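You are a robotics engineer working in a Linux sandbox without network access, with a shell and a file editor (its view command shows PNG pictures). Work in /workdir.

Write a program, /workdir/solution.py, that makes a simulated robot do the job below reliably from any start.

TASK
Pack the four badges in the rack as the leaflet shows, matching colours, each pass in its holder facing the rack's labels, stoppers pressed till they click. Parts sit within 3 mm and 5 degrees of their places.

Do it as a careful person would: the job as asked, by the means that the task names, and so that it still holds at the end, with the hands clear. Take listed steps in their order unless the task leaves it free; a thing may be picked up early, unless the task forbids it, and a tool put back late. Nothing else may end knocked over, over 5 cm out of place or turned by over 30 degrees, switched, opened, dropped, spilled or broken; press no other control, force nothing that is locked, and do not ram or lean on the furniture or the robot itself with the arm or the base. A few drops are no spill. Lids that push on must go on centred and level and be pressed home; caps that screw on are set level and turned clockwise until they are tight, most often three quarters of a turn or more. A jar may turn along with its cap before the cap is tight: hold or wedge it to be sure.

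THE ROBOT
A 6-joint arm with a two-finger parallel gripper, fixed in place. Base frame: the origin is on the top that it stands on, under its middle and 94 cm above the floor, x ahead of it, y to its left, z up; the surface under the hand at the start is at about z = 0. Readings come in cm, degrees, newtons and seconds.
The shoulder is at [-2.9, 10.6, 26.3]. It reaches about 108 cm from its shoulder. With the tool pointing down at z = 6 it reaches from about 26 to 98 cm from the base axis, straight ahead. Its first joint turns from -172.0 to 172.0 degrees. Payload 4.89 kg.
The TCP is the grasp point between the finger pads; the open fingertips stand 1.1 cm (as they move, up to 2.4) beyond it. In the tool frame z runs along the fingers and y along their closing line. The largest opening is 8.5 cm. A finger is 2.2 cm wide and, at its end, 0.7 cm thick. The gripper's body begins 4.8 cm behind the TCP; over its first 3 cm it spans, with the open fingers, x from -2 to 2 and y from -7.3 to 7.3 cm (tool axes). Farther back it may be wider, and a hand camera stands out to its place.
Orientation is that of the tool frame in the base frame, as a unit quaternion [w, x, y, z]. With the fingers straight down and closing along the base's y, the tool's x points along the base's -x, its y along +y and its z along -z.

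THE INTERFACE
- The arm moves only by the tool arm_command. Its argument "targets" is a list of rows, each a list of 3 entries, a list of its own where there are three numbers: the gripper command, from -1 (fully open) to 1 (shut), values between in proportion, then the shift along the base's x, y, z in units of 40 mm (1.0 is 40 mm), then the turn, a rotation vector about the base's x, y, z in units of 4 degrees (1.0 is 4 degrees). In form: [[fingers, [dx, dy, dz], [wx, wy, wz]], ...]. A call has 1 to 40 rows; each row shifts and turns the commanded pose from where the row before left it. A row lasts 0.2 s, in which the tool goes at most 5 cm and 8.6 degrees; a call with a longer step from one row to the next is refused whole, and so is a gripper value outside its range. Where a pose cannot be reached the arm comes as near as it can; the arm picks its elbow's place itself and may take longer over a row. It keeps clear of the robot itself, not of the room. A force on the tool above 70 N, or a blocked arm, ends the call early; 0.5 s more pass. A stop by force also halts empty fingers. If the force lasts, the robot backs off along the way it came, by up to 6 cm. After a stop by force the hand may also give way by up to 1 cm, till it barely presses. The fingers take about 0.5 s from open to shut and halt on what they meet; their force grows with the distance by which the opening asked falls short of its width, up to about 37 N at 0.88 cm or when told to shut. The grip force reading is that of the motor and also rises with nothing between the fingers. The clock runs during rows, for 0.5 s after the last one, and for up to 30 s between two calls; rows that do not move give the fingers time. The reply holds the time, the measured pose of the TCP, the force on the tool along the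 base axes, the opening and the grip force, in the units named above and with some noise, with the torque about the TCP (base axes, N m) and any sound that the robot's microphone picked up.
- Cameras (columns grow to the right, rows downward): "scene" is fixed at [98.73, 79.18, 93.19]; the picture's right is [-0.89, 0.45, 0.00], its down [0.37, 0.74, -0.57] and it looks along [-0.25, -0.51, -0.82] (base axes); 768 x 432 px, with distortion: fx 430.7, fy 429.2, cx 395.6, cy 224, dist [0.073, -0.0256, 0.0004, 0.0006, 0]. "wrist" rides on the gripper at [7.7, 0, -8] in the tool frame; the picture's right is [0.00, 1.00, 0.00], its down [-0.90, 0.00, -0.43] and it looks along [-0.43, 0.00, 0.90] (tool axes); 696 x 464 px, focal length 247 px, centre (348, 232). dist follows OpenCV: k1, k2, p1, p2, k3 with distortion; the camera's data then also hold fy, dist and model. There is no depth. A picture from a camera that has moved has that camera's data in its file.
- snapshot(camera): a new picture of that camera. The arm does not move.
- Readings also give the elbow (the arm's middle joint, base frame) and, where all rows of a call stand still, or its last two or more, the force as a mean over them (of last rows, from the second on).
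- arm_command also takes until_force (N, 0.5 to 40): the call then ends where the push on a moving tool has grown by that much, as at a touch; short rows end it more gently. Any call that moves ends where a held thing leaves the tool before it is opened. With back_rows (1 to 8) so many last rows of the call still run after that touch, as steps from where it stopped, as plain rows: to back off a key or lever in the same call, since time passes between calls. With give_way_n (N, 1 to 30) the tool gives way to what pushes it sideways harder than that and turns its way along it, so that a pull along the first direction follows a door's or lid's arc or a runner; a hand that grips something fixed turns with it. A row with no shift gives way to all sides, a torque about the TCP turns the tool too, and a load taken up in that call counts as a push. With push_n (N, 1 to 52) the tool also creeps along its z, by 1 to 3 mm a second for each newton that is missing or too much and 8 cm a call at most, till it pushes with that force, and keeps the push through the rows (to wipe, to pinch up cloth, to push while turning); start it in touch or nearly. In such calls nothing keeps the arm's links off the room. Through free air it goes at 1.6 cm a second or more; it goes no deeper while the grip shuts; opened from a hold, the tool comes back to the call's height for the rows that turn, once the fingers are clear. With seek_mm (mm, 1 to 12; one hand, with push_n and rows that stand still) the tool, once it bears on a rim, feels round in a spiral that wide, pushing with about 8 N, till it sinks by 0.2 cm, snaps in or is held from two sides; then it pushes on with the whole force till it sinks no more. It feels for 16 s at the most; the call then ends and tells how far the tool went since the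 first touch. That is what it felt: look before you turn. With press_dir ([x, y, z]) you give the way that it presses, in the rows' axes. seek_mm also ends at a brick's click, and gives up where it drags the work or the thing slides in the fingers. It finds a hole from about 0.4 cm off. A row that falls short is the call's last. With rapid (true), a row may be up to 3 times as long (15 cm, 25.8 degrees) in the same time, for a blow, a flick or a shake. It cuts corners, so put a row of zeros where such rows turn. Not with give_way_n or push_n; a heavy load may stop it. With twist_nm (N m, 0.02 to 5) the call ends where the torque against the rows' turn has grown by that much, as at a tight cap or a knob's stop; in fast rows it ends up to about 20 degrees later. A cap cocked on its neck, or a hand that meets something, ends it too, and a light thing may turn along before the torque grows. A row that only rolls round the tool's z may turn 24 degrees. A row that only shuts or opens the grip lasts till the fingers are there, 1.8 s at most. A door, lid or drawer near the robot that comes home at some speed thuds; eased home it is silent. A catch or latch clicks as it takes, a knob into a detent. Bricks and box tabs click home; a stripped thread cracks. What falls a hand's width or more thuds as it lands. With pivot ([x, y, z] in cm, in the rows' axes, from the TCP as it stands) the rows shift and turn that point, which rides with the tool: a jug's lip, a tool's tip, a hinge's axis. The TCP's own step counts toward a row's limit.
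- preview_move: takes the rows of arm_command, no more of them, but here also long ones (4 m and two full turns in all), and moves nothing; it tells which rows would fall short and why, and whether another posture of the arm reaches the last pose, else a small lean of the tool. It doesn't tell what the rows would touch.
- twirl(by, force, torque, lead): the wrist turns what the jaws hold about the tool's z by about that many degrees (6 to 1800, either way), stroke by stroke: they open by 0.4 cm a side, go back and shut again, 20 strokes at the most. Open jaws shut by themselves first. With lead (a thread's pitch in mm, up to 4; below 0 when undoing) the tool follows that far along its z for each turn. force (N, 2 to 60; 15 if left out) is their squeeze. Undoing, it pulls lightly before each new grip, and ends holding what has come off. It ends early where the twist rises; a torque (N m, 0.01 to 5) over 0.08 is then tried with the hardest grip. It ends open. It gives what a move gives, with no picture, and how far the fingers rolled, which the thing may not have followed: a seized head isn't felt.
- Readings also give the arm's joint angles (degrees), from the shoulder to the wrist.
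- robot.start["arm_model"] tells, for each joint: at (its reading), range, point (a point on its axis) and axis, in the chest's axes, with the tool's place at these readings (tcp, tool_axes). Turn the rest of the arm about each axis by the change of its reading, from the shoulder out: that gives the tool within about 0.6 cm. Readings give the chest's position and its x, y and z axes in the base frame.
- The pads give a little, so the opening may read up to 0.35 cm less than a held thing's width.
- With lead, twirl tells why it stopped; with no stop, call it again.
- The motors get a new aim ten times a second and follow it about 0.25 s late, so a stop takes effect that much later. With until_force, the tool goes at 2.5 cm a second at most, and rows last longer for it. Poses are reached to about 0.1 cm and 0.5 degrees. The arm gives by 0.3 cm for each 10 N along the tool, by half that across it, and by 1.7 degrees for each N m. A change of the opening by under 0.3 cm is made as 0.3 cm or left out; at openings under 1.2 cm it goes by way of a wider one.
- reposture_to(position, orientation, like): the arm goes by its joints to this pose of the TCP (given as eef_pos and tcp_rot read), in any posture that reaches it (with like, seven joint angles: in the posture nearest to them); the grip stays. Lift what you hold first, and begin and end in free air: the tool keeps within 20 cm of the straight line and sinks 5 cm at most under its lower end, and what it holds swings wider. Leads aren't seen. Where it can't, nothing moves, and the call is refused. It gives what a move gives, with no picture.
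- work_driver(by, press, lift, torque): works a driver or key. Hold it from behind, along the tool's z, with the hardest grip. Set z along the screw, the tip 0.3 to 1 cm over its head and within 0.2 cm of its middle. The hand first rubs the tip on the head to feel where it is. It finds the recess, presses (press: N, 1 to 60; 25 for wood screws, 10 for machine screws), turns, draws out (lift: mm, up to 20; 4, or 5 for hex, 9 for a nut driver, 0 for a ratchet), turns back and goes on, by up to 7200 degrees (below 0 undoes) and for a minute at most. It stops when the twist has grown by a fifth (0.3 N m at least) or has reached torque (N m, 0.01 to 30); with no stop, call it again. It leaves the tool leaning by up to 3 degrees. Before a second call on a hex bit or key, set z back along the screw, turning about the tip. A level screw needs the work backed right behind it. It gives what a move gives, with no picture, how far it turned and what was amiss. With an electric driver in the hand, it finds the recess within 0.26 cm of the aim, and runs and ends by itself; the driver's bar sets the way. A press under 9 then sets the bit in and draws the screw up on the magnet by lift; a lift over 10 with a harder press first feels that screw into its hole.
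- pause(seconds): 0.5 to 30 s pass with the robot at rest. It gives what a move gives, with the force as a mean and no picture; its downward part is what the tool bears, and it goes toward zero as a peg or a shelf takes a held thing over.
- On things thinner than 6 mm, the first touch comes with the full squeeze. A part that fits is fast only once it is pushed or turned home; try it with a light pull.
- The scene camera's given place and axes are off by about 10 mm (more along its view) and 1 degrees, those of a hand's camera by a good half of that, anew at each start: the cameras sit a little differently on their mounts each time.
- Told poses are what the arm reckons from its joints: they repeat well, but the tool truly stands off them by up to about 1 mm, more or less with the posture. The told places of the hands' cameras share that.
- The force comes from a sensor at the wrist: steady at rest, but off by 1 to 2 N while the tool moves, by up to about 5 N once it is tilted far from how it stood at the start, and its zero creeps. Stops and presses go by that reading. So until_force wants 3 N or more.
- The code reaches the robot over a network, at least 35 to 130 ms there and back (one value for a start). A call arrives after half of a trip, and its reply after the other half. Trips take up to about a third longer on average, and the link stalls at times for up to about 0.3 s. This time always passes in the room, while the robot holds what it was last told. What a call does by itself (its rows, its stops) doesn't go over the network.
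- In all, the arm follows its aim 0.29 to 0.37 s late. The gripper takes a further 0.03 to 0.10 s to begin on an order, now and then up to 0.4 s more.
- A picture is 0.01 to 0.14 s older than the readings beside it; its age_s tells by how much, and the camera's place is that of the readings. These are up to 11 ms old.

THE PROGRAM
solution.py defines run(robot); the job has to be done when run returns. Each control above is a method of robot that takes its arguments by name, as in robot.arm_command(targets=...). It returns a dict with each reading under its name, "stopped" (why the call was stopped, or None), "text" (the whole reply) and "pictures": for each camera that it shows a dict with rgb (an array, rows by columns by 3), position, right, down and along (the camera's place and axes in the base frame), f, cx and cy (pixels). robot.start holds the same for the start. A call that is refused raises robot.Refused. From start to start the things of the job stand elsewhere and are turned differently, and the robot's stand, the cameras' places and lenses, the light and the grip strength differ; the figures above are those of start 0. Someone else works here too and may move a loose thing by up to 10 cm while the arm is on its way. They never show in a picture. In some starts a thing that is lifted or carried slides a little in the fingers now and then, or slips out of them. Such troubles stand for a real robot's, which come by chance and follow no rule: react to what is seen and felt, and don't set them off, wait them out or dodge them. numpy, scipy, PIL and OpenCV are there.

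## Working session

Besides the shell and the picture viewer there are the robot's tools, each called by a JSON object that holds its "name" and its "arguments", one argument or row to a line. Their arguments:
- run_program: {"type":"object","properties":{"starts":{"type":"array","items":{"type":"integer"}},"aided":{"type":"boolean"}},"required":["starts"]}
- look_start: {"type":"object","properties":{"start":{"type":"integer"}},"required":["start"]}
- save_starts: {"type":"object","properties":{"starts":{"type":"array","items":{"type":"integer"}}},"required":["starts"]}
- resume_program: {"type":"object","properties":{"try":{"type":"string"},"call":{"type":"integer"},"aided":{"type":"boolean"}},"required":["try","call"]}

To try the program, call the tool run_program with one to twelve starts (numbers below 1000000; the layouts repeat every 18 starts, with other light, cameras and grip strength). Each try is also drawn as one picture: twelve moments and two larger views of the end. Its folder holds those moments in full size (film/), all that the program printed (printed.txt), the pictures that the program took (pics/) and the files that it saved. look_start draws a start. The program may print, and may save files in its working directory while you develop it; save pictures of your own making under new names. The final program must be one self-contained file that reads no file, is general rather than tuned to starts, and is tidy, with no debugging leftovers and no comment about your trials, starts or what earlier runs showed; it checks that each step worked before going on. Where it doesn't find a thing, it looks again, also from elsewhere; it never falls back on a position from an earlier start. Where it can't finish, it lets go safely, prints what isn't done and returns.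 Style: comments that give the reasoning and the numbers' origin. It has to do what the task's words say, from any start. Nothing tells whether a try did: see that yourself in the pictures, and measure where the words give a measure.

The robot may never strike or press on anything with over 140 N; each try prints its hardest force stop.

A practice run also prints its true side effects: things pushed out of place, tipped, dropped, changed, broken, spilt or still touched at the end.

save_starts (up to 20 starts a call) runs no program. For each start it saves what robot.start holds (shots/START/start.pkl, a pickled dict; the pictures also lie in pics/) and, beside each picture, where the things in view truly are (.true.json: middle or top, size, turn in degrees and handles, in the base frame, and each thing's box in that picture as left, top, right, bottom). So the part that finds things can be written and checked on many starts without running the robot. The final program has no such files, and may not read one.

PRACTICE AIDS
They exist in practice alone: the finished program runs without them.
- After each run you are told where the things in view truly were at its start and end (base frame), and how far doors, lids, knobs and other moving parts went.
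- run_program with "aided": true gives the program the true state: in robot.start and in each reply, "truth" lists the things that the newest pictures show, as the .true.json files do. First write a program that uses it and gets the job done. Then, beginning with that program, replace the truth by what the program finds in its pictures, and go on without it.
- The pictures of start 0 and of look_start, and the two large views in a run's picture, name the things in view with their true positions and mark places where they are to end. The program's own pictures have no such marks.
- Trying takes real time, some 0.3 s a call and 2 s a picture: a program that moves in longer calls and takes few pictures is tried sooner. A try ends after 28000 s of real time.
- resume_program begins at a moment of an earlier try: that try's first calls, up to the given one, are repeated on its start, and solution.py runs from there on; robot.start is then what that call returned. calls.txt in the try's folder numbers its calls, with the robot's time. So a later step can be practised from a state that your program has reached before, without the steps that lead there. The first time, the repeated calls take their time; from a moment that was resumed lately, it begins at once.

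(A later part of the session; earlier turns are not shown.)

```bash
cd /workdir; cat src/b_shapes.py; cat src/e_arm.py
```

```text
# --------------------------------------------------------------------------------- shapes

def outline(x, y, half_x, half_y, z):
    """The four edges of a level rectangle."""
    corners = [(x + a * half_x, y + b * half_y, z) for a, b in ((-1, -1), (1, -1), (1, 1), (-1, 1))]
    return list(zip(corners, corners[1:] + corners[:1]))


def face_outline(half_x, y, z0, z1):
    """The four edges of an upright rectangle: foot, side, top, side."""
    corners = [(-half_x, y, z0), (half_x, y, z0), (half_x, y, z1), (-half_x, y, z1)]
    return list(zip(corners, corners[1:] + corners[:1]))


def block(x, y, half_x, half_y, z0, z1):
    return (x - half_x, y - half_y, z0), (x + half_x, y + half_y, z1)


def filled(blocks, spacing):
    """Points all through the blocks."""
    return np.array([p for low, high in blocks for p in itertools.product(
        *(np.linspace(a, b, 1 + int(np.ceil(abs(b - a) / spacing))) for a, b in zip(low, high)))])


def walls(x, y, outer, inner, top):
    """The four walls of a pocket, as blocks."""
    (a, b), (c, d) = outer, inner
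    return ([block(x, y + s * (b + d) / 2, a, (b - d) / 2, 0, top) for s in (-1, 1)]
            + [block(x + s * (a + c) / 2, y, (a - c) / 2, b, 0, top) for s in (-1, 1)])


class Shape:
    """The edges that a thing shows, as points with tangents, and the blocks that hide them."""

    def __init__(self, edges, blocks=(), spacing=0.5):
        points, tangents = [], []
        for start, end in np.array(edges, float):
            length = np.linalg.norm(end - start)
            count = max(1, int(length / spacing))
            points += [start + (end - start) * (k + 1) / (count + 1) for k in range(count)]
            tangents += [(end - start) / length] * count
        self.points, self.tangents = np.array(points), np.array(tangents)
        self.blocks = np.array(blocks, float).reshape(-1, 2, 3)


# All sizes below were measured by fitting these outlines to calibrated close-ups of the kit.
POCKET_X = (15.6, 5.2, -5.2, -15.6)     # the rack's pockets, left to right as seen from its labels


def rack_shape():
    edges, blocks = outline(0, 0, 21.2, 3.2, 1.2), [block(0, 0, 21.2, 3.2, -1, 1.2)]
    for x in POCKET_X:
        edges += outline(x, 0, 4.9, 1.745, 4.0) + outline(x, 0, 4.25, 1.1, 3.75)
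        blocks += walls(x, 0, (4.9, 1.745), (4.25, 1.1), 3.75)
    return Shape(edges, blocks)


def leaflet_shape():
    """The board's outline and its long printed lines."""
    lines = [((-21, 0), (21, 0)), ((-21, 30), (21, 30)), ((-21, 0), (-21, 30)), ((21, 0), (21, 30)),
             ((-20, 26.8), (20, 26.8)), ((-20, 13.6), (20, 13.6)), ((-20, 7.2), (-6.4, 7.2)), ((-20, 5.3), (-6.4, 5.3))]
    return Shape([apply(LEAFLET_LEAN, [(x, 0, z) for x, z in line]) for line in lines], spacing=1.0)


def patch(half_x, y, z0, z1):
    """Level rows of points all over an upright rectangle on a thing's face."""
    x, z = np.meshgrid(np.linspace(-half_x, half_x, 12), np.linspace(z0, z1, 12))
    return np.dstack([x, np.full_like(x, y), z])


# How a thing is gripped: the height of its top, how far below that the fingertips go, the
# opening to come with, and the width that the gripper then reads.
Hold = collections.namedtuple("Hold", "top depth opening width")


class Kind:
    """One sort of part: its half width, half thickness and height, and how it is gripped."""

    def __init__(self, name, size, hold):
        self.name, self.size, self.hold = name, size, Hold(size[2], *hold)
        self.body = block(0, 0, *size[:2], 0, size[2])


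class Slotted(Kind):
    """A sort of part that comes upright in a stand with four slots (all widths are halves)."""

    def __init__(self, name, size, hold, opaque, slot, outer, inner, top):
        super().__init__(name, size, hold)
        self.top = top
        self.opaque = [block(0, 0, *b) for b in opaque]     # what it hides, leaning either way in its slot
        self.base = (slot[0] + outer[0] + 0.25, slot[1] + outer[1] + 0.85)
        self.slots = [(a * slot[0], b * slot[1]) for a in (-1, 1) for b in (-1, 1)]
        edges, blocks = outline(0, 0, *self.base, 1.0), [block(0, 0, *self.base, -1, 1.0)]
        for x, y in self.slots:
            edges += outline(x, y, *outer, top) + outline(x, y, *inner, top)
            blocks += walls(x, y, outer, inner, top)
        self.stand = Shape(edges, blocks)
        # The stand is pulled by an empty slot: by its outer wall if a finger fits in, else by both walls.
        thickness = outer[1] - inner[1] if inner[1] > 1 else 2 * outer[1]
        self.handle, self.handle_offset = Hold(top, 1.3, thickness + 1.8, thickness), outer[1] - thickness / 2


LEAFLET_LEAN = turn(x=31)
RACK, LEAFLET = rack_shape(), leaflet_shape()
SLEEVE = Slotted("sleeve", (4.2, 1.05, 11.6), (2.6, 4.5, 2.1), [],
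                 slot=(5.3, 3.8), outer=(4.8, 1.65), inner=(4.3, 1.15), top=2.8)
BUNDLE = Slotted("bundle", (3.7, 0.65, 10.4), (1.9, 2.5, 0.16), [(3.8, 0.8, 0, 5.8), (3.6, 0.45, 0, 10.5)],
                 slot=(4.8, 4.2), outer=(4.1, 0.8), inner=(3.57, 0.28), top=2.8)
PASS = Slotted("pass", (2.7, 0.04, 8.56), (1.8, 2.5, 0.08), [(2.8, 0.15, 0, 4), (2.8, 0.35, 4, 8.6)],
               slot=(3.8, 3.0), outer=(3.3, 0.57), inner=(2.85, 0.12), top=3.2)
# A stopper is held by its head alone: fingertips lower than that would land on the sleeve's rim.
STOPPER = Kind("stopper", (4.2, 1.05, 1.7), (0.95, 4.0, 2.1))
STOPPER_HEAD = Shape(outline(0, 0, 4.2, 1.05, 1.7) + outline(0, 0, 4.2, 1.05, 0.6),
                     [block(0, 0, 4.2, 1.05, 0.6, 1.7)], 0.3)
STEPS = [SLEEVE, BUNDLE, PASS, STOPPER]
# What shows of a part that has fallen: a sleeve's floor, rim and side seams; a holder's plate and
# the lanyard wound round it; a pass's outline.
FALLEN = {SLEEVE: Shape([edge for z in (0, 11.25, 11.6) for edge in outline(0, 0, 4.2, 1.05, z)]
                        + face_outline(4.2, 0, 0.5, 11.1)[1::2] + face_outline(3.95, 0, 0.5, 11.1)[1::2]),
          BUNDLE: Shape(face_outline(3.5, -0.1, 0, 10.4)
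                        + face_outline(3.6, 0.6, 2.8, 5.7) + face_outline(3.6, -0.6, 2.8, 5.7),
                        [block(0, -0.1, 3.5, 0.08, 0, 10.4), block(0, 0, 3.6, 0.6, 2.8, 5.7)]),
          PASS: Shape(face_outline(2.7, 0, 0, 8.56))}
# A lying part can only be gripped across its width, with the fingertips just off the table.
# That would buckle a pass.
ACROSS = {SLEEVE: Hold(1.05, 1.55, 8.5, 8.4), BUNDLE: Hold(0.65, 1.2, 8.5, 7.0)}
RIM = 12.8                              # the top of a sleeve in the rack

# --------------------------------------------------------------------------------- moving

def perch(tool, height):
    """The joints for this tool pose raised to a height, and drawn in if that is out of reach."""
    inward = np.r_[SHOULDER[:2] - tool[:2, 3], 0]
    for share in (0, 0.03, 0.06, 0.1, 0.15, 0.2, 0.3, -0.2, -0.5):
        joints = inverse(shift(*inward * share) @ raised(tool, max(height - tool[2, 3], 0)))
        if joints is not None:
            return joints
    return None


def glide(start, goal):
    """Joint angles from start to goal, so close together that each step fits in one row."""
    probes = [forward(q)[0] for q in np.linspace(start, goal, 7)]
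    rows = 6 * max(max(np.divide(gap(a, b), (4.0, 7.5))) for a, b in zip(probes, probes[1:]))
    return list(np.linspace(start, goal, 2 + int(rows))[1:])


class Arm:
    """The robot's moves and pictures, and its newest readings."""

    def __init__(self, robot):
        self.robot, self.reply, self.mount = robot, robot.start, Mount(robot.start)
        self.fingers, self.aim = -1.0, self.pose    # as commanded; each row counts from the aim
        self.held = 0.0                 # the width of what it holds
        self.load = ()                  # points all through that, in the tool frame

    @property
    def pose(self):
        w, x, y, z = self.reply["tcp_rot"]
        return pose_of(self.reply["eef_pos"], Rotation.from_quat([x, y, z, w]).as_matrix().T)

    @property
    def joints(self):
        return np.delete(self.reply["joint angles"], 2)     # the third reading is a dummy

    @property
    def opening(self):
        return self.reply["width"]

    def follow(self, poses, rest=1, **options):
        """One row to each pose and some at rest.  Returns whether nothing stopped the arm."""
        rows = []
        for pose in poses:
            # The robot rounds each row to 0.01 cm; unless the aim does too, the errors add up.
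            move, spin = (part.round(2) for part in step_between(self.aim, pose))
            rows.append([self.fingers, (move / 4).tolist(), (spin / 4).tolist()])
            self.aim = shift(*self.aim[:3, 3] + move) @ turn(*spin) @ shift(*-self.aim[:3, 3]) @ self.aim
        rows += [[self.fingers, [0, 0, 0], [0, 0, 0]]] * rest
        for first in range(0, len(rows), 40):
            try:
                self.reply = self.robot.arm_command(targets=rows[first:first + 40], **options)
            except self.robot.Refused as refusal:
                self.aim = self.pose
                raise Trouble(f"a move was refused: {refusal}") from refusal
            log('cmd', len(rows), options, self.reply); in_hand(self)  #DBG
            if self.reply["stopped"]:
                self.aim = self.pose
            if self.held and (self.opening < self.held / 2 or "left the tool" in (self.reply["stopped"] or "")):
                self.held, self.load = 0.0, ()
                raise Lost("a part slipped out of the fingers")
            if self.reply["stopped"]:
                return False
        log('      lag', *step_between(self.aim, self.pose))  #DBG
        # A third of what is left over is a steady offset between the aim and the arm; the rest is scatter.
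        self.aim = between(self.aim, self.pose, 0.33)
        return True

    def straight(self, target, step=2.0, **options):
        start = self.aim
        rows = 1 + int(max(np.divide(gap(start, target), (step, 3 * step))))
        if self.follow([between(start, target, (k + 1) / rows) for k in range(rows)], **options):
            return True
        if "on the row's line" in self.reply["stopped"]:    # a touch leaves the aim abreast of the tool
            way = step_between(start, target)[0]
            self.aim = between(start, target, step_between(start, self.pose)[0] @ way / (way @ way))
        return False

    def rise(self, height, step=2.0, **options):
        return self.straight(raised(self.aim, height), step, **options)

    def route(self, target, room):
        """Joint angles to the target: the direct way if it is clear, else over the top of things."""
        opening, load = np.ceil(self.opening * 2) / 2, self.load
        start, goal = self.joints, inverse(target)
        if goal is None:
            return None
        # The lagging arm cuts corners, so the way keeps 2 cm clear unless its ends have less.
        spare = min(2.0, *(room.clearance(q, opening, load) - 0.2 for q in (start, goal)))
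        for height in (0, 22, 30, 38, 46, 56):
            stops = [start, *([perch(self.pose, height), perch(target, height)] if height else []), goal]
            if all(q is not None for q in stops):
                way = [q for a, b in zip(stops, stops[1:]) for q in glide(a, b)]
                halves = [(a + b) / 2 for a, b in zip([start, *way], way)]
                if all(room.clearance(q, opening, load) > spare for q in way + halves):
                    return way
        return None

    def travel(self, target, room):
        way = self.route(target, room)
        if way is None:
            raise Trouble("no clear way for the arm")
        if not self.follow([forward(q)[0] for q in way[:-1]] + [target], rest=2):
            raise Trouble(f"stopped on the way: {self.reply['stopped']}")

    def grip(self, opening):
        self.fingers, self.held, self.load = float(np.clip(1 - opening / 4.25, -1, 1)), 0.0, ()
        self.follow([], rest=2)

    def look(self):
        shot = self.robot.snapshot(camera="wrist")  #DBG
        return keep(View(shot["pictures"]["wrist"], self.opening, self.mount), shot)  #DBG
        return View(self.robot.snapshot(camera="wrist")["pictures"]["wrist"], self.opening, self.mount)
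```

```bash
cd /workdir; cat src/c_vision.py
```

```text
# --------------------------------------------------------------------------------- seeing

def finger_tip(opening):
    """How far the fingertips stand beyond the TCP: they swing on 5.7 cm links."""
    return np.sqrt(5.715 ** 2 - (opening / 2 - 0.49) ** 2) - 3.3 + 0.1 * opening / 8.5


def hand_blocks(opening):
    """The gripper in the tool frame: pad, finger and links of each side, and the palm."""
    tip, y = finger_tip(opening), opening / 2
    side = [((-1.1, y, tip - 3.75), (1.1, y + 0.7, tip)),
            ((-1.35, y + 0.4, tip - 6.0), (1.35, y + 1.5, tip - 1.3)),
            ((-1.35, y + 0.4, tip - 6.0), (1.35, y + 3.0, tip - 4.0)),
            ((-2.0, y - 0.3, tip - 8.0), (2.0, y + 3.3, tip - 4.9)),
            ((-2.0, 0.0, -9.0), (2.0, 5.8 + 0.3 * y, -4.8))]
    mirrored = [((a[0], -b[1], a[2]), (b[0], -a[1], b[2])) for a, b in side]
    return np.array(side + mirrored + [((-3.8, -3.8, -9.0), (2.0, 3.8, -4.8))])


def corners_of(low, high):
    return np.array(list(itertools.product(*zip(low, high))))


class Mount:
    """Where the wrist camera sits on the tool: as the robot tells it, and as measured."""

    def __init__(self, start):
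        picture, model = start["pictures"]["wrist"], start["arm_model"]
        tool = pose_of(np.add(model["tcp"], start["chest position"]), model["tool_axes"])
        self.told = inv(tool) @ camera_pose(picture)
        # One reading's turn is rough; the camera's axes on the tool are known to be these.
        self.told[:3, :3] = (turn(y=-25.45) @ turn(z=90))[:3, :3]
        self.true = self.told.copy()
        self.margin = 30                # px kept clear round the gripper until it is calibrated


def camera_pose(picture):
    return pose_of(picture["position"], [picture["right"], picture["down"], picture["along"]])


class View:
    """A wrist picture, with the tool's pose and the opening at which it was taken."""

    def __init__(self, picture, opening, mount):
        self.rgb, self.opening, self.mount = picture["rgb"], opening, mount
        self.tool = camera_pose(picture) @ inv(mount.told)
        self.f = picture["f"]
        self.centre = np.array([picture["cx"], picture["cy"]]) - 0.5    # pixel middles are whole
        # The square root evens out the grain between light and dark.
        self.image = cv2.GaussianBlur(np.sqrt(self.rgb.astype(np.float32) + 4), (0, 0), 0.6)
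        rows = cv2.blur(self.image, (1, 5))
        self.grain = float(np.median(np.linalg.norm(np.diff(rows[::3], axis=1), axis=2)))
        self._free = None

    @property
    def camera(self):
        return self.tool @ self.mount.true

    def pixels(self, in_camera):
        return in_camera[..., :2] / np.maximum(in_camera[..., 2:], 0.5) * self.f + self.centre

    def project(self, points):
        return self.pixels(apply(inv(self.camera), points))

    @property
    def free(self):
        """1 where the picture shows the room and not the gripper."""
        if self._free is None or self._free[0] != self.mount.margin:
            mask = np.zeros(self.rgb.shape[:2], np.uint8)
            for low, high in hand_blocks(self.opening):
                uv = self.pixels(apply(inv(self.mount.true), corners_of(low, high)))
                cv2.fillConvexPoly(mask, cv2.convexHull(np.round(uv).astype(np.int32)), 1)
            mask = cv2.distanceTransform(1 - mask, cv2.DIST_L2, 3) > self.mount.margin
            mask[:4] = mask[-4:] = mask[:, :4] = mask[:, -4:] = False
            self._free = self.mount.margin, mask.astype(np.uint8)
        return self._free[1]

    def in_sight(self, points, hiders):
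        """Which points are hidden from the camera by none of the (pose, blocks)."""
        seen = np.ones(len(points), bool)
        for pose, blocks in hiders:
            if len(blocks) and seen.any():
                back = inv(pose)
                seen[seen] = ~blocked(apply(back, points[seen]), apply(back, self.camera[:3, 3]), blocks)
        return seen

    def shows(self, points, hiders=()):
        """Which points lie in the picture, hidden neither by the gripper nor by the hiders."""
        in_camera = apply(inv(self.camera), points)
        u, v = np.round(self.pixels(in_camera)).astype(int).T
        rows, columns = self.free.shape
        seen = (in_camera[:, 2] > 2) & (self.free[v.clip(0, rows - 1), u.clip(0, columns - 1)] > 0)
        seen[seen] = self.in_sight(points[seen], hiders)
        return seen

    def colours(self, points):
        return sample(self.image, self.project(points)[None])[0] ** 2

    def white(self):
        """The table's colour: that of the picture's lighter part."""
        colours = self.image[::4, ::4][self.free[::4, ::4] > 0] ** 2
        return np.median(colours[colours.sum(1) >= np.percentile(colours.sum(1), 50)], 0)

    def edges(self):
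        """Each pixel's edge as its strength, 0 to 1, times the cosine and sine of twice its direction."""
        edges = doubled_slopes(self.image, 0.05 + self.grain)
        return cv2.GaussianBlur(np.dstack([edges.real, edges.imag]), (0, 0), 1.0) * self.free[..., None]

    def woodness(self):
        """0 to 1.  Wood's log(red / green) lies about 0.2 above that of the table and the floor."""
        warm = cv2.GaussianBlur(2 * np.log(self.image[..., 0] / self.image[..., 1]), (0, 0), 1)
        return np.clip((warm - np.median(warm[self.free > 0]) - 0.06) / 0.07, 0, 1)


def sample(image, uv, how=cv2.INTER_LINEAR):
    uv = uv.astype(np.float32)
    return cv2.remap(image, uv[..., 0], uv[..., 1], how, borderMode=cv2.BORDER_REPLICATE)


def doubled_slopes(image, faint):
    """exp(2i * direction) of the image's slope, fading out where that is under faint."""
    slope = cv2.Sobel(image, -1, 1, 0, scale=1 / 8) + 1j * cv2.Sobel(image, -1, 0, 1, scale=1 / 8)
    doubled = (slope ** 2).sum(2)
    return doubled / (np.abs(doubled) + faint ** 2)


def blocked(points, eye, blocks):
    """Whether the sight lines from the points to the eye pass through any of the blocks."""
    rays = eye - points
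    rays[np.abs(rays) < 1e-9] = 1e-9
    blocks = np.asarray(blocks, float)
    a = (blocks[:, 0] + 0.03 - points[:, None]) / rays[:, None]
    b = (blocks[:, 1] - 0.03 - points[:, None]) / rays[:, None]
    enter, leave = np.minimum(a, b).max(2), np.maximum(a, b).min(2)
    return ((leave > enter) & (leave > 0) & (enter < 1)).any(1)


def nearest_edges(view, uv, tangent, reach):
    """For each pixel the normal, the way along it to the likeliest edge, and a weight, 0 to 1."""
    normal = np.c_[-tangent[:, 1], tangent[:, 0]]
    steps = np.arange(-reach - 1, reach + 1.01, 0.5)
    across = uv[:, None] + normal[:, None] * steps[:, None]
    profile = sum(sample(view.image, across + k * tangent[:, None], cv2.INTER_CUBIC) for k in range(-2, 3)) / 5
    slope, steps = np.linalg.norm(profile[:, 2:] - profile[:, :-2], axis=2), steps[1:-1]
    middle = slope[:, 1:-1]
    merit = middle * np.exp(-0.5 * (steps[1:-1] / (0.6 * reach)) ** 2)
    merit *= (middle >= slope[:, 2:]) & (middle > slope[:, :-2])
    row, best = np.arange(len(uv)), merit.argmax(1) + 1
    a, b, c = (slope[row, best + k] for k in (-1, 0, 1))
    offset = steps[best] + 0.25 * (a - c) / np.minimum(a - 2 * b + c, -1e-6)
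    weight = np.clip((b - 2 * view.grain) / (0.15 + 2 * view.grain), 0, 1) * (merit.max(1) > 0)
    return normal, np.where(weight > 0, offset, 0), weight


Match = collections.namedtuple("Match", "view points tangents normal edge weight")


def match_edges(view, shape, pose, reach, hiders=()):
    """The shape's visible points, each with the picture's edge next to it (or None)."""
    points = apply(pose, shape.points)
    uv = view.project(points)
    along = view.project(points + 0.1 * shape.tangents @ pose[:3, :3].T) - uv
    length = np.linalg.norm(along, axis=1)
    seen = view.shows(points, [(pose, shape.blocks), *hiders]) & (length > 0.1)
    if not seen.any():
        return None
    normal, offset, weight = nearest_edges(view, uv[seen], along[seen] / length[seen, None], reach)
    return Match(view, shape.points[seen], shape.tangents[seen], normal, uv[seen] + normal * offset[:, None], weight)


def misfit(match, pose):
    """Pixel distances from the edges, and how they change with the thing's and the camera's pose."""
    view, points, _, normal, edge, _ = match
    to_camera = inv(view.camera) @ pose
    c = apply(to_camera, points)
    pull = np.c_[normal, -(normal * c[:, :2]).sum(1) / c[:, 2]] * (view.f / c[:, 2:])
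    own, degree = pull @ to_camera[:3, :3], np.pi / 180
    slopes = np.c_[own, np.cross(points, own) * degree, -pull, np.cross(pull, c) * degree]
    return ((view.pixels(c) - edge) * normal).sum(1), slopes


def settle(matches, pose, doubt, spread, moved):
    """Robust Gauss-Newton steps on the pose and, with twelve doubts, on the camera's mount too.

    doubt holds how unsure the first guess is (cm and degrees, in the thing's axes; 0 is fixed),
    spread the pixel distance at which an edge counts half, moved the corrections so far.
    """
    free = np.flatnonzero(doubt)
    stiffness = 1 / np.asarray(doubt, float)[free] ** 2
    for _ in range(3):
        errors, slopes = (np.concatenate(part) for part in zip(*(misfit(m, pose) for m in matches)))
        weight = np.concatenate([m.weight for m in matches]) / (1 + (errors / spread) ** 2)
        slopes, change = slopes[:, free], np.zeros(12)
        change[free] = -np.linalg.solve(slopes.T @ (slopes * weight[:, None]) + np.diag(stiffness),
                                        slopes.T @ (weight * errors) + stiffness * moved[free])
        moved += change
        pose = pose @ shift(*change[:3]) @ turn(*change[3:6])
        if len(doubt) > 6:
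            mount = matches[0].view.mount
            mount.true = mount.true @ shift(*change[6:9]) @ turn(*change[9:])
    return pose


ON_TABLE = (1.0, 1.0, 0, 0, 0, 5.0)     # doubts of a thing that can only slide and turn
CALIBRATION = ON_TABLE + (0.3,) * 6     # the same, and those of the camera's mount
NEAR, FAR = (3.5, 4), (13, 24)          # cm and degrees to search: for a thing left alone, and one that was moved
FOUND, SURE = 0.4, 0.55                 # the least support of a fit: where a thing is expected, and anywhere


class Fit:
    """A shape's pose refined on the edges in some views.

    support is the share of its visible points that lie on an edge: the lesser of the shares
    along and across it, since a thing that has slid along itself still matches its long edges.
    """

    def __init__(self, views, shape, pose, doubt=ON_TABLE, reaches=(3, 2, 2), hiders=()):
        self.pose, self.support, self.matches = pose, 0.0, []
        moved = np.zeros(12)
        for reach in reaches:
            matches = [m for m in (match_edges(v, shape, self.pose, reach, hiders) for v in views) if m]
            if not matches:
                return
            self.pose = settle(matches, self.pose, doubt, 0.2 * reach, moved)
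        hits = np.concatenate([m.weight * (np.abs(misfit(m, self.pose)[0]) < 1) for m in matches])
        along = np.concatenate([np.abs(m.tangents[:, 0]) > 0.7 for m in matches])
        self.support = min(hits[part].sum() / max(part.sum(), 6) for part in (along, ~along))
        self.matches = matches


def edge_field(views, origin, cell, size, z, wooden, hiders):
    """The edges in the level plane z as a map: strength times exp(2i * direction)."""
    y, x = np.mgrid[:size[0], :size[1]]
    grid = np.dstack([origin[0] + cell * x, origin[1] + cell * y, np.full(size, z)])
    field, total = np.zeros(size, np.complex64), np.full(size, 1e-9, np.float32)
    for view in views:
        uv = view.project(grid)
        coarse = grid[::4, ::4]
        seen = view.shows(coarse.reshape(-1, 3), hiders).reshape(coarse.shape[:2])
        if not seen.any():
            continue
        seen = np.repeat(np.repeat(seen, 4, 0), 4, 1)[:size[0], :size[1]] & (sample(view.free, uv) > 0)
        distance = np.linalg.norm(grid - view.camera[:3, 3], axis=2)
        blur = 0.4 * cell * view.f / distance[seen].min(initial=100)
        image = sample(cv2.GaussianBlur(view.image, (0, 0), blur), uv)
        edges = doubled_slopes(image, 0.4 if wooden else 0.12)
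        if wooden:
            edges *= sample(cv2.dilate(view.woodness(), np.ones((5, 5))), uv)
        weight = seen * (50 / distance) ** 3
        field += edges * weight
        total += weight
    return field / total


def search(views, shape, centre, radius, yaws, count, cell=0.4, wooden=False, hiders=(), showing=()):
    """The likeliest poses of a shape on the table, by correlating its level edges with the views'.

    showing tells for each view which of the shape's points it would show, where that is known.
    """
    points, tangents = shape.points, shape.tangents
    extent = np.linalg.norm(points[:, :2], axis=1).max()
    size = (cv2.getOptimalDFTSize(int(2 * (radius + extent) / cell) + 2),) * 2
    origin = np.asarray(centre[:2]) - cell * (size[0] // 2)
    heights = np.where(np.abs(tangents[:, 2]) < 1e-6, points[:, 2].round(2), np.nan)
    groups = [([view], seen) for view, seen in zip(views, showing)] or [(views, True)]
    layers = [(seen & (heights == z), fft.fft2(edge_field(group, origin, cell, size, z, wooden, hiders)))
              for group, seen in groups for z in np.unique(heights[heights >= 0])]
    best, best_yaw = np.full(size, -1.0), np.zeros(size)
    for yaw in yaws:
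        column, row = np.round(apply(turn(z=yaw), points)[:, :2] / cell).astype(int).T
        normal = -((tangents[:, 0] + 1j * tangents[:, 1]) * np.exp(1j * np.radians(yaw))) ** 2
        product = 0
        for here, spectrum in layers:
            stencil = np.zeros(size, np.complex64)
            np.add.at(stencil, (row[here], column[here]), normal[here])
            product = product + spectrum * fft.fft2(stencil).conj()
        score = fft.ifft2(product).real / max(sum(here.sum() for here, _ in layers), 1)
        best_yaw[score > best] = yaw
        best = np.maximum(best, score)
    y, x = np.mgrid[:size[0], :size[1]] * cell + origin[::-1, None, None]
    best[np.hypot(x - centre[0], y - centre[1]) > radius] = -1
    found = []
    for _ in range(count):
        at = np.unravel_index(best.argmax(), size)
        found.append((best[at], flat(x[at], y[at], best_yaw[at])))
        best[np.hypot(x - x[at], y - y[at]) < (3 * cell if showing else 2.0)] = -1
    return found


def locate(views, shape, pose, radius, spin, hiders, wooden=True):
    """The best fit of a shape within a radius and a turn of a pose; hiders(pose) tells what hides it.

    Edges side by side trap a fit that starts 0.3 cm off, so it starts from several likely places,
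    and again from all round the best of them.
    """
    def best(guesses, *fits):
        # A rack that is one pocket off fits as well as the true one, but it explains fewer edges.
        return max([*fits, *(Fit(views, shape, guess, hiders=hiders(guess)) for guess in guesses)],
                   key=lambda fit: fit.support * sum(len(match.points) for match in fit.matches))

    cell = 0.15 if radius < 5 else 0.3
    yaws = yaw_of(pose) + np.arange(-spin, spin + 0.1, 6 * cell)
    showing = [view.in_sight(apply(pose, shape.points), [(pose, shape.blocks), *hiders(pose)]) for view in views]
    likely = search(views, shape, pose[:2, 3], radius, yaws, 6, cell, wooden, showing=showing)
    fit = best([pose] + [guess for _, guess in likely])
    for hop in (0.5, 0.25):
        fit = best((fit.pose @ shift(x, y) for x, y in itertools.product((0, -hop, hop), repeat=2)), fit)
    return fit


def relocate(views, shape, pose, hiders):
    """The best fit of a wooden shape that is only roughly known, or that someone may have moved."""
    return locate(views, shape, locate(views, shape, pose, *FAR, hiders).pose, *NEAR, hiders)


def confirm(view, shape, pose, hiders, wooden=True):
    """The pose, slightly corrected, if one close view bears it out; None if that view leaves a doubt."""
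    fit = Fit([view], shape, pose, (0.08, 0.08, 0, 0, 0, 0.5), hiders=hiders(pose))
    # From close up few edges show, and a false fit may gain up to 0.2 on the true one.
    rival = max(locate([view], shape, pose, *reach, hiders, wooden).support for reach in (NEAR, FAR))
    log('check', xyy(inv(pose) @ fit.pose), round(rival, 2), round(fit.support, 2))  #DBG
    return fit.pose if fit.support > max(FOUND, rival - 0.22) else None


def wood_map(views, origin, cell, size):
    """The wood that the views show, from above, at about the height of the rack's walls."""
    y, x = np.mgrid[:size[0], :size[1]]
    grid = np.dstack([origin[0] + cell * x, origin[1] + cell * y, np.full(size, 2.5)])
    wood, total = np.zeros(size, np.float32), np.full(size, 1e-9, np.float32)
    for view in views:
        in_camera = apply(inv(view.camera), grid)
        uv = view.pixels(in_camera)
        steepness = view.camera[2, 3] / np.linalg.norm(in_camera, axis=2)
        weight = (in_camera[..., 2] > 2) * sample(view.free, uv, cv2.INTER_NEAREST) * steepness ** 8
        wood += weight * sample(view.woodness(), uv)
        total += weight
    return wood / total


def rough_rack(views):
    """The rack as the only bar of wood 42 cm long with bare table round it; None if there is none."""
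    origin, cell = (-40, -110), 0.6
    wood = wood_map(views, origin, cell, (366, 260))
    y, x = np.mgrid[-43:44, -43:44] * cell
    best, pose = 0.55, None             # a whole rack scores over 0.8, a stand about 0.4
    for yaw in range(0, 180, 3):
        along, across = np.abs(apply(turn(z=-yaw), np.dstack([x, y, 0 * x]))[..., :2]).transpose(2, 0, 1)
        bar = (along < 21) & (across < 2.2)
        ring = (along < 24) & (across < 7) & ((along > 22) | (across > 4.5))
        score = cv2.filter2D(wood, -1, (bar / bar.sum() - ring / ring.sum()).astype(np.float32))
        row, column = np.unravel_index(score.argmax(), score.shape)
        if score[row, column] > best:
            best, pose = score[row, column], flat(origin[0] + cell * column, origin[1] + cell * row, yaw)
    return pose


def calibrate(views, rack, leeway):
    """Measures the camera's mount on the rack, seen with the hand turned in different ways.

    Each view first finds the rack by itself, within leeway of the given pose; then one rack pose
    and one mount have to explain the edges of all of them.  Returns that joint fit.
    """
    matches = []
    for view in views:
        if view.shows(apply(rack, RACK.points)).mean() > 0.4:
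            (_, pose), = search([view], RACK, rack[:2, 3], leeway, yaw_of(rack) + np.arange(-5, 6), 1, wooden=True)
            fit = Fit([view], RACK, pose, (1, 1, 1, 0, 0, 3), (4, 3, 2))
            if fit.support > 0.4:
                matches += fit.matches
    if len(matches) < 2:
        raise Trouble("the rack shows in too few pictures to calibrate the camera")
    moved = np.zeros(12)
    for spread in (20, 4, 1):
        rack = settle(matches, rack, CALIBRATION, spread, moved)
    views[0].mount.margin = 5
    return Fit([match.view for match in matches], RACK, rack, CALIBRATION, (3, 2, 2))


def squarely(views, pose, points, normal, hiders):
    """The views of a flat patch on a thing, as (view, weight, points, which show); a close look weighs about 1."""
    points, normal = apply(pose, points), pose[:3, :3] @ normal
    for view in views:
        sight = view.camera[:3, 3] - points.reshape(-1, 3).mean(0)
        distance = np.linalg.norm(sight)
        seen = view.shows(points.reshape(-1, 3), hiders).reshape(points.shape[:-1])
        if seen.mean() > 0.6 and sight @ normal > 0.28 * distance:
            yield view, sight @ normal / distance * (35 / distance) ** 3, points, seen


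def tint(views, pose, points, normal, hiders):
    """The colour of a flat patch against the table's, as (weight, log ratios) for each view of it."""
    return [(weight, np.log(np.median(view.colours(points[seen]), 0) / view.white))
            for view, weight, points, seen in squarely(views, pose, points, normal, hiders)]


def pattern(views, pose, lines, hiders):
    """How much the log colour varies along some lines on a face, as (weight, spread) for each full view of it."""
    return [(weight, np.log([view.colours(line) for line in points]).std(1).mean())
            for view, weight, points, seen in squarely(views, pose, lines, (0, 1, 0), hiders) if seen.all()]
```

```bash
cd /workdir; cat src/d_reach.py src/dd_fallen.py
```

```text
# ------------------------------------------------------------------------------- reaching

# The arm's build, read off robot.start["arm_model"]: where its first two axes cross, its
# links' lengths and the ranges of its six joints, each less a few degrees.
SHOULDER = np.array([6.0, 0.0, 26.3])
UPPER_ARM, FOREARM, WRIST_SIDE, WRIST_OUT, HAND = 42.5, 39.2, 13.4, 10.0, 24.2
JOINT_RANGES = np.array([(-168, 168), (-93, 110), (8, 162), (-64, 271), (15, 165), (-174, 174)])


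def reach_of(pose):
    return np.linalg.norm(pose[:3, 3] - SHOULDER)


def cross(a, b):
    return np.array([a[1] * b[2] - a[2] * b[1], a[2] * b[0] - a[0] * b[2], a[0] * b[1] - a[1] * b[0]])


def forward(joints):
    """The tool's pose at these joint angles, and the links as (from, to, radius)."""
    base, shoulder, elbow, pitch, swing, roll = np.radians(joints)
    out = np.array([np.cos(base), np.sin(base), 0])
    side = cross(UP, out)
    bend = SHOULDER + UPPER_ARM * (out * np.sin(shoulder) + UP * np.cos(shoulder))
    wrist = bend + FOREARM * (out * np.sin(shoulder + elbow) + UP * np.cos(shoulder + elbow))
    link = out * np.cos(shoulder + elbow - pitch) - UP * np.sin(shoulder + elbow - pitch)
    z = side * np.cos(swing) + cross(side, link) * np.sin(swing)
    x = -link * np.cos(roll) + cross(link, z) * np.sin(roll)
    knuckle = wrist + WRIST_SIDE * side + WRIST_OUT * link
    tool = shift(*knuckle + HAND * z)
    tool[:3, :3] = np.c_[x, cross(z, x), z]
    return tool, [(SHOULDER + 13.8 * side, bend + 13.8 * side, 5.0), (bend + 2 * side, bend + 15 * side, 5.8),
                  (bend, wrist, 3.9), (wrist - 1.3 * side, wrist + WRIST_SIDE * side, 4.0),
                  (knuckle - 12 * link, knuckle, 4.0), (knuckle - 2 * z, knuckle + 13.5 * z, 4.0)]


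def inverse(tool):
    """The joint angles for a tool pose, elbow up as at the start; None if it is out of reach."""
    x, z = tool[:3, 0], tool[:3, 2]
    knuckle = tool[:3, 3] - HAND * z - SHOULDER
    radius = np.hypot(*knuckle[:2])
    if radius < WRIST_SIDE + 3:
        return None
    base = np.arctan2(knuckle[1], knuckle[0]) - np.arcsin(WRIST_SIDE / radius)
    out = np.array([np.cos(base), np.sin(base), 0])
    side = cross(UP, out)
    link = cross(z, side) / max(np.linalg.norm(cross(z, side)), 1e-9)
    a, b = (knuckle - WRIST_OUT * link) @ out, (knuckle - WRIST_OUT * link)[2]
    elbow = np.arccos(np.clip((a * a + b * b - UPPER_ARM ** 2 - FOREARM ** 2) / (2 * UPPER_ARM * FOREARM), -1, 1))
    shoulder = np.arctan2(a, b) - np.arctan2(FOREARM * np.sin(elbow), UPPER_ARM + FOREARM * np.cos(elbow))
    joints = np.degrees([base, shoulder, elbow, shoulder + elbow - np.arctan2(-link[2], link @ out),
                         np.arccos(z @ side), np.arctan2(x @ cross(link, z), -x @ link)])
    return joints if ((joints > JOINT_RANGES[:, 0]) & (joints < JOINT_RANGES[:, 1])).all() else None


@functools.lru_cache(maxsize=None)
def hand_balls(opening):
    """The gripper and its camera as balls (x, y, z, radius) in the tool frame."""
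    points = filled(hand_blocks(opening), 2.2)
    radius = np.where(points[:, 2] > -2.5, 0.0, 0.4)    # nothing to spare at the fingertips
    return np.vstack([np.c_[points, radius], [8.5, 0, -9.5, 3.8], [5.0, 0, -11.0, 3.5]])


# The robot's own plate and the mast on it, measured in pictures, and the table.
FIXTURES = [(np.eye(4), [block(0, -4, 15.5, 19, 0, 10.3), block(-9, -16, 5, 5, 0, 120),
                         block(0, 0, 300, 300, -9, 0)])]


class Room:
    """What the arm has to keep clear of, as (pose, blocks)."""

    def __init__(self, things):
        things = [(inv(pose), b) for pose, blocks in [*FIXTURES, *things] for b in blocks]
        self.turns = np.array([back[:3, :3].T for back, _ in things])
        self.middles = np.array([np.mean(b, 0) - back[:3, 3] for back, b in things])[:, None]
        self.halves = np.array([np.subtract(b[1], b[0]) / 2 for _, b in things])[:, None]

    def distance(self, points):
        """How far each point is from the nearest thing; below 0 inside it."""
        outside = np.abs(points @ self.turns - self.middles) - self.halves
        return (np.linalg.norm(np.maximum(outside, 0), axis=2) + np.minimum(outside.max(2), 0)).min(0)

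    def clearance(self, joints, opening, load=()):
        """The least distance from the arm, and from the points of its load, to anything."""
        tool, links = forward(joints)
        hand = np.vstack([hand_balls(opening), np.c_[np.reshape(load, (-1, 3)), np.zeros(len(load))]])
        points, radii = [apply(tool, hand[:, :3])], [hand[:, 3]]
        column = np.linalg.norm(points[0] - points[0].clip([*SHOULDER[:2], 0], SHOULDER), axis=1) - 8
        for a, b, radius in links:
            points.append(np.linspace(a, b, 2 + int(np.linalg.norm(b - a) / 2.5)))
            radii.append(np.full(len(points[-1]), radius))
        return min((self.distance(np.vstack(points)) - np.concatenate(radii)).min(), (column - radii[0]).min())

    def admits(self, tools, opening, spare=0.3):
        """Whether the arm reaches all these tool poses, touching nothing, with travel left for corrections."""
        joints = [inverse(tool) for tool in tools]
        if any(q is None for q in joints):
            return False
        travel_left = np.minimum(joints - JOINT_RANGES[:, 0], JOINT_RANGES[:, 1] - joints)
        return ((travel_left > (4, 4, 9, 4, 10, 4)).all() and np.ptp(joints, axis=0)[5] < 150
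                and all(self.clearance(q, opening) > spare for q in joints))


def grasps(hold, most):
    """Tool poses, in the thing's frame, for a grip on its top edge; the upright ones first.

    A grip on the faces leaves the hand free to lean in their plane, which adds up to 14 cm of reach.
    """
    for lean in sorted(range(-most, most + 1, 5), key=abs):
        corner = 1.1 * abs(np.sin(np.radians(lean)))    # a leaning fingertip's corner goes lower
        for flip in (0, 180):
            yield (shift(z=hold.top - hold.depth + corner) @ turn(y=lean) @ turn(z=flip) @ DOWN
                   @ shift(z=-finger_tip(hold.width)))


def grasps_across(kind):
    """Tool poses, in a part's frame, for a grip across its width from the side of either face; the handiest first."""
    hold = ACROSS[kind]
    leans = sorted(range(40, 141, 10), key=lambda lean: abs(lean - 58))
    for share, lean, face, flip in itertools.product((0.74, 0.9, 0.42, 0.16), leans, (1, -1), (90, -90)):
        corner = 1.1 * abs(np.cos(np.radians(lean)))
        yield (shift(0, face * (hold.top - hold.depth + corner), share * kind.size[2]) @ turn(x=-face * lean)
               @ turn(z=flip) @ DOWN @ shift(z=-finger_tip(hold.width)))

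# ------------------------------------------------------------------- seeing a fallen part

def on_edges(views, points, tangents):
    """How well each point, of rows of them, lies on an edge along its tangent in all views: up to 1."""
    total = count = 0
    for view in views:
        uv = view.project(points)
        way = unit(view.project(points + 0.1 * tangents) - uv) @ (1, -1j)
        total = total - (sample(view.edges, uv) @ (1, 1j) * way ** 2).real
        count = count + sample(view.free, uv)
    return total / np.maximum(count, 2.5)       # two views can agree by chance


def straight_edges(view, things):
    """The rays to both ends of each straight edge in a view, less the edges of the known things."""
    grey = np.uint8(np.clip(view.image.mean(2) * 15, 0, 255))
    lines = cv2.createLineSegmentDetector(quant=0.7).detect(grey)[0].reshape(-1, 2, 2)
    lines = lines[(np.linalg.norm(lines[:, 0] - lines[:, 1], axis=1) > 12) & sample(view.free, lines).all(1)]
    rays = np.dstack([(lines - view.centre) / view.f, np.ones((len(lines), 2))]) @ view.camera[:3, :3].T
    for pose, blocks in things:
        inside = ~view.in_sight(view.camera[:3, 3] + 150 * rays.mean(1), [(pose, np.add(blocks, [[-0.5], [0.5]]))])
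        parallel = np.abs(unit(np.cross(rays[:, 0], rays[:, 1])) @ pose[:3, :3]).min(1) < 0.04
        rays = rays[~(inside & parallel)]
    return rays


def distinct(rows, scores, room, spare, count):
    """Indices of the best rows of points that lie mostly clear of the known things, and apart."""
    kept = []
    for k in np.argsort(-scores):
        if (len(kept) < count and (room.distance(rows[k]) > spare).mean() > 0.6
                and all(np.linalg.norm((rows[k] - rows[other]).mean(0)) > 0.6 for other in kept)):
            kept.append(k)
    return kept


def loose_edges(views, things, centre, radius):
    """The ends, in space, of edges that many views agree on and that belong to no known thing."""
    found = [np.zeros((0, 2, 3))]
    seen = [(view.camera[:3, 3], straight_edges(view, things)) for view in views]
    for (eye, rays), (other_eye, others) in itertools.permutations(seen, 2):
        # Each edge in one view is cut with the plane of each edge in the other.
        normal = unit(np.cross(others[:, 0], others[:, 1]))
        slant = np.einsum("aek,bk->abe", rays, normal) + 1e-12
        ends = eye + rays[:, None] * ((normal @ (other_eye - eye))[:, None] / slant)[..., None]
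        middle, length = ends.mean(2), np.linalg.norm(ends[:, :, 0] - ends[:, :, 1], axis=2)
        overlap = np.einsum("abek,bk->abe", np.cross(others, (middle - other_eye)[:, :, None]), normal) * (1, -1) > 0
        sound = overlap & (np.abs(slant) > 0.1) & (ends[..., 2] > 0) & (ends[..., 2] < 15)
        found.append(ends[sound.all(2) & (length > 2.5) & (length < 12.5)
                          & (np.linalg.norm(middle - centre, axis=2) < radius)])
    ends = np.concatenate(found)[:30000]        # the most rows that OpenCV samples at once
    if not len(ends):
        return ends
    rows, way = np.linspace(ends[:, 0], ends[:, 1], 12, axis=1)[:, 1:-1], ends[:, 1:] - ends[:, :1]
    scores = on_edges(views, rows, unit(way)).mean(1) * np.linalg.norm(way, axis=(1, 2)) ** 0.25
    return ends[distinct(rows, scores, Room(things), 0.1, 40)]


def guess_fallen(views, kind, things, centre, radius):
    """Likely poses of a part: it is laid against each loose edge and swung round it."""
    half_x, half_y, height = (3.5, 0, BUNDLE.size[2]) if kind is BUNDLE else kind.size
    swings = np.array([turn(x=angle) @ corner for angle in range(0, 360, 8)
                       for corner in (shift(half_x, half_y), shift(half_x, -half_y), turn(y=90) @ shift(half_x))])
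    edges = loose_edges(views, things, centre, radius)
    poses = np.reshape([pose_of(a, [b - a, np.cross(UP, b - a), np.cross(b - a, np.cross(UP, b - a))]) @ swings
                        for a, b in [*edges, *edges[:, ::-1]]], (-1, 4, 4))
    if not len(poses):
        return []
    shape = Shape(face_outline(half_x, 0, 0, height)) if kind is BUNDLE else FALLEN[kind]
    turns, along = poses[:, :3, :3].swapaxes(1, 2), np.abs(shape.tangents[::2, 0]) > 0.7
    rows = shape.points[::2] @ turns + poses[:, None, :3, 3]
    hits = on_edges(views, rows, shape.tangents[::2] @ turns)
    resting = np.abs(rows[..., 2].min(1) - 2) < 2.5     # on the table, a stand or the rack's walls
    scores = (hits[:, along].mean(1) + hits[:, ~along].mean(1)) * resting
    return [pose @ end for pose in poses[distinct(rows, scores, Room(things), -0.2, 25)]
            for end in (np.eye(4), upended(kind))]


def upended(kind):
    return shift(z=kind.size[2]) @ turn(y=180)


def fit_fallen(views, kind, guesses, room, hiders, likeness):
    """(merit, pose) of the best fit in all six freedoms.  A fit loses merit for what is hidden
    of it, for reaching into other things or hanging in the air, and by likeness(pose), 0 to 1."""
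    shape, middle = FALLEN[kind], shift(z=kind.size[2] / 2)

    def judged(guess):
        fit = Fit(views, shape, guess, (1, 1, 1, 10, 10, 10), (4, 3, 2, 2), hiders)
        shown = sum(len(match.points) for match in fit.matches) / len(views) / len(shape.points)
        distance = room.distance(apply(fit.pose, shape.points))
        rests = (distance > -0.15).mean() * (distance.min() < 0.6)
        return fit.support * np.sqrt(shown) * rests * likeness(fit.pose), fit.pose

    fits = [judged(guess) for guess in guesses]
    # Edges side by side trap a fit, so the best ones start again from a little way off.
    for nudges in np.random.default_rng(0).normal(0, (0.25,) * 3 + (4,) * 3, (2, 5, 6)):
        fits += [judged(pose @ middle @ shift(*nudge[:3]) @ turn(*nudge[3:]) @ inv(middle))
                 for _, pose in sorted(fits, key=lambda fit: -fit[0])[:4] for nudge in nudges]
    return max(fits, key=lambda fit: fit[0], default=(0, None))
```

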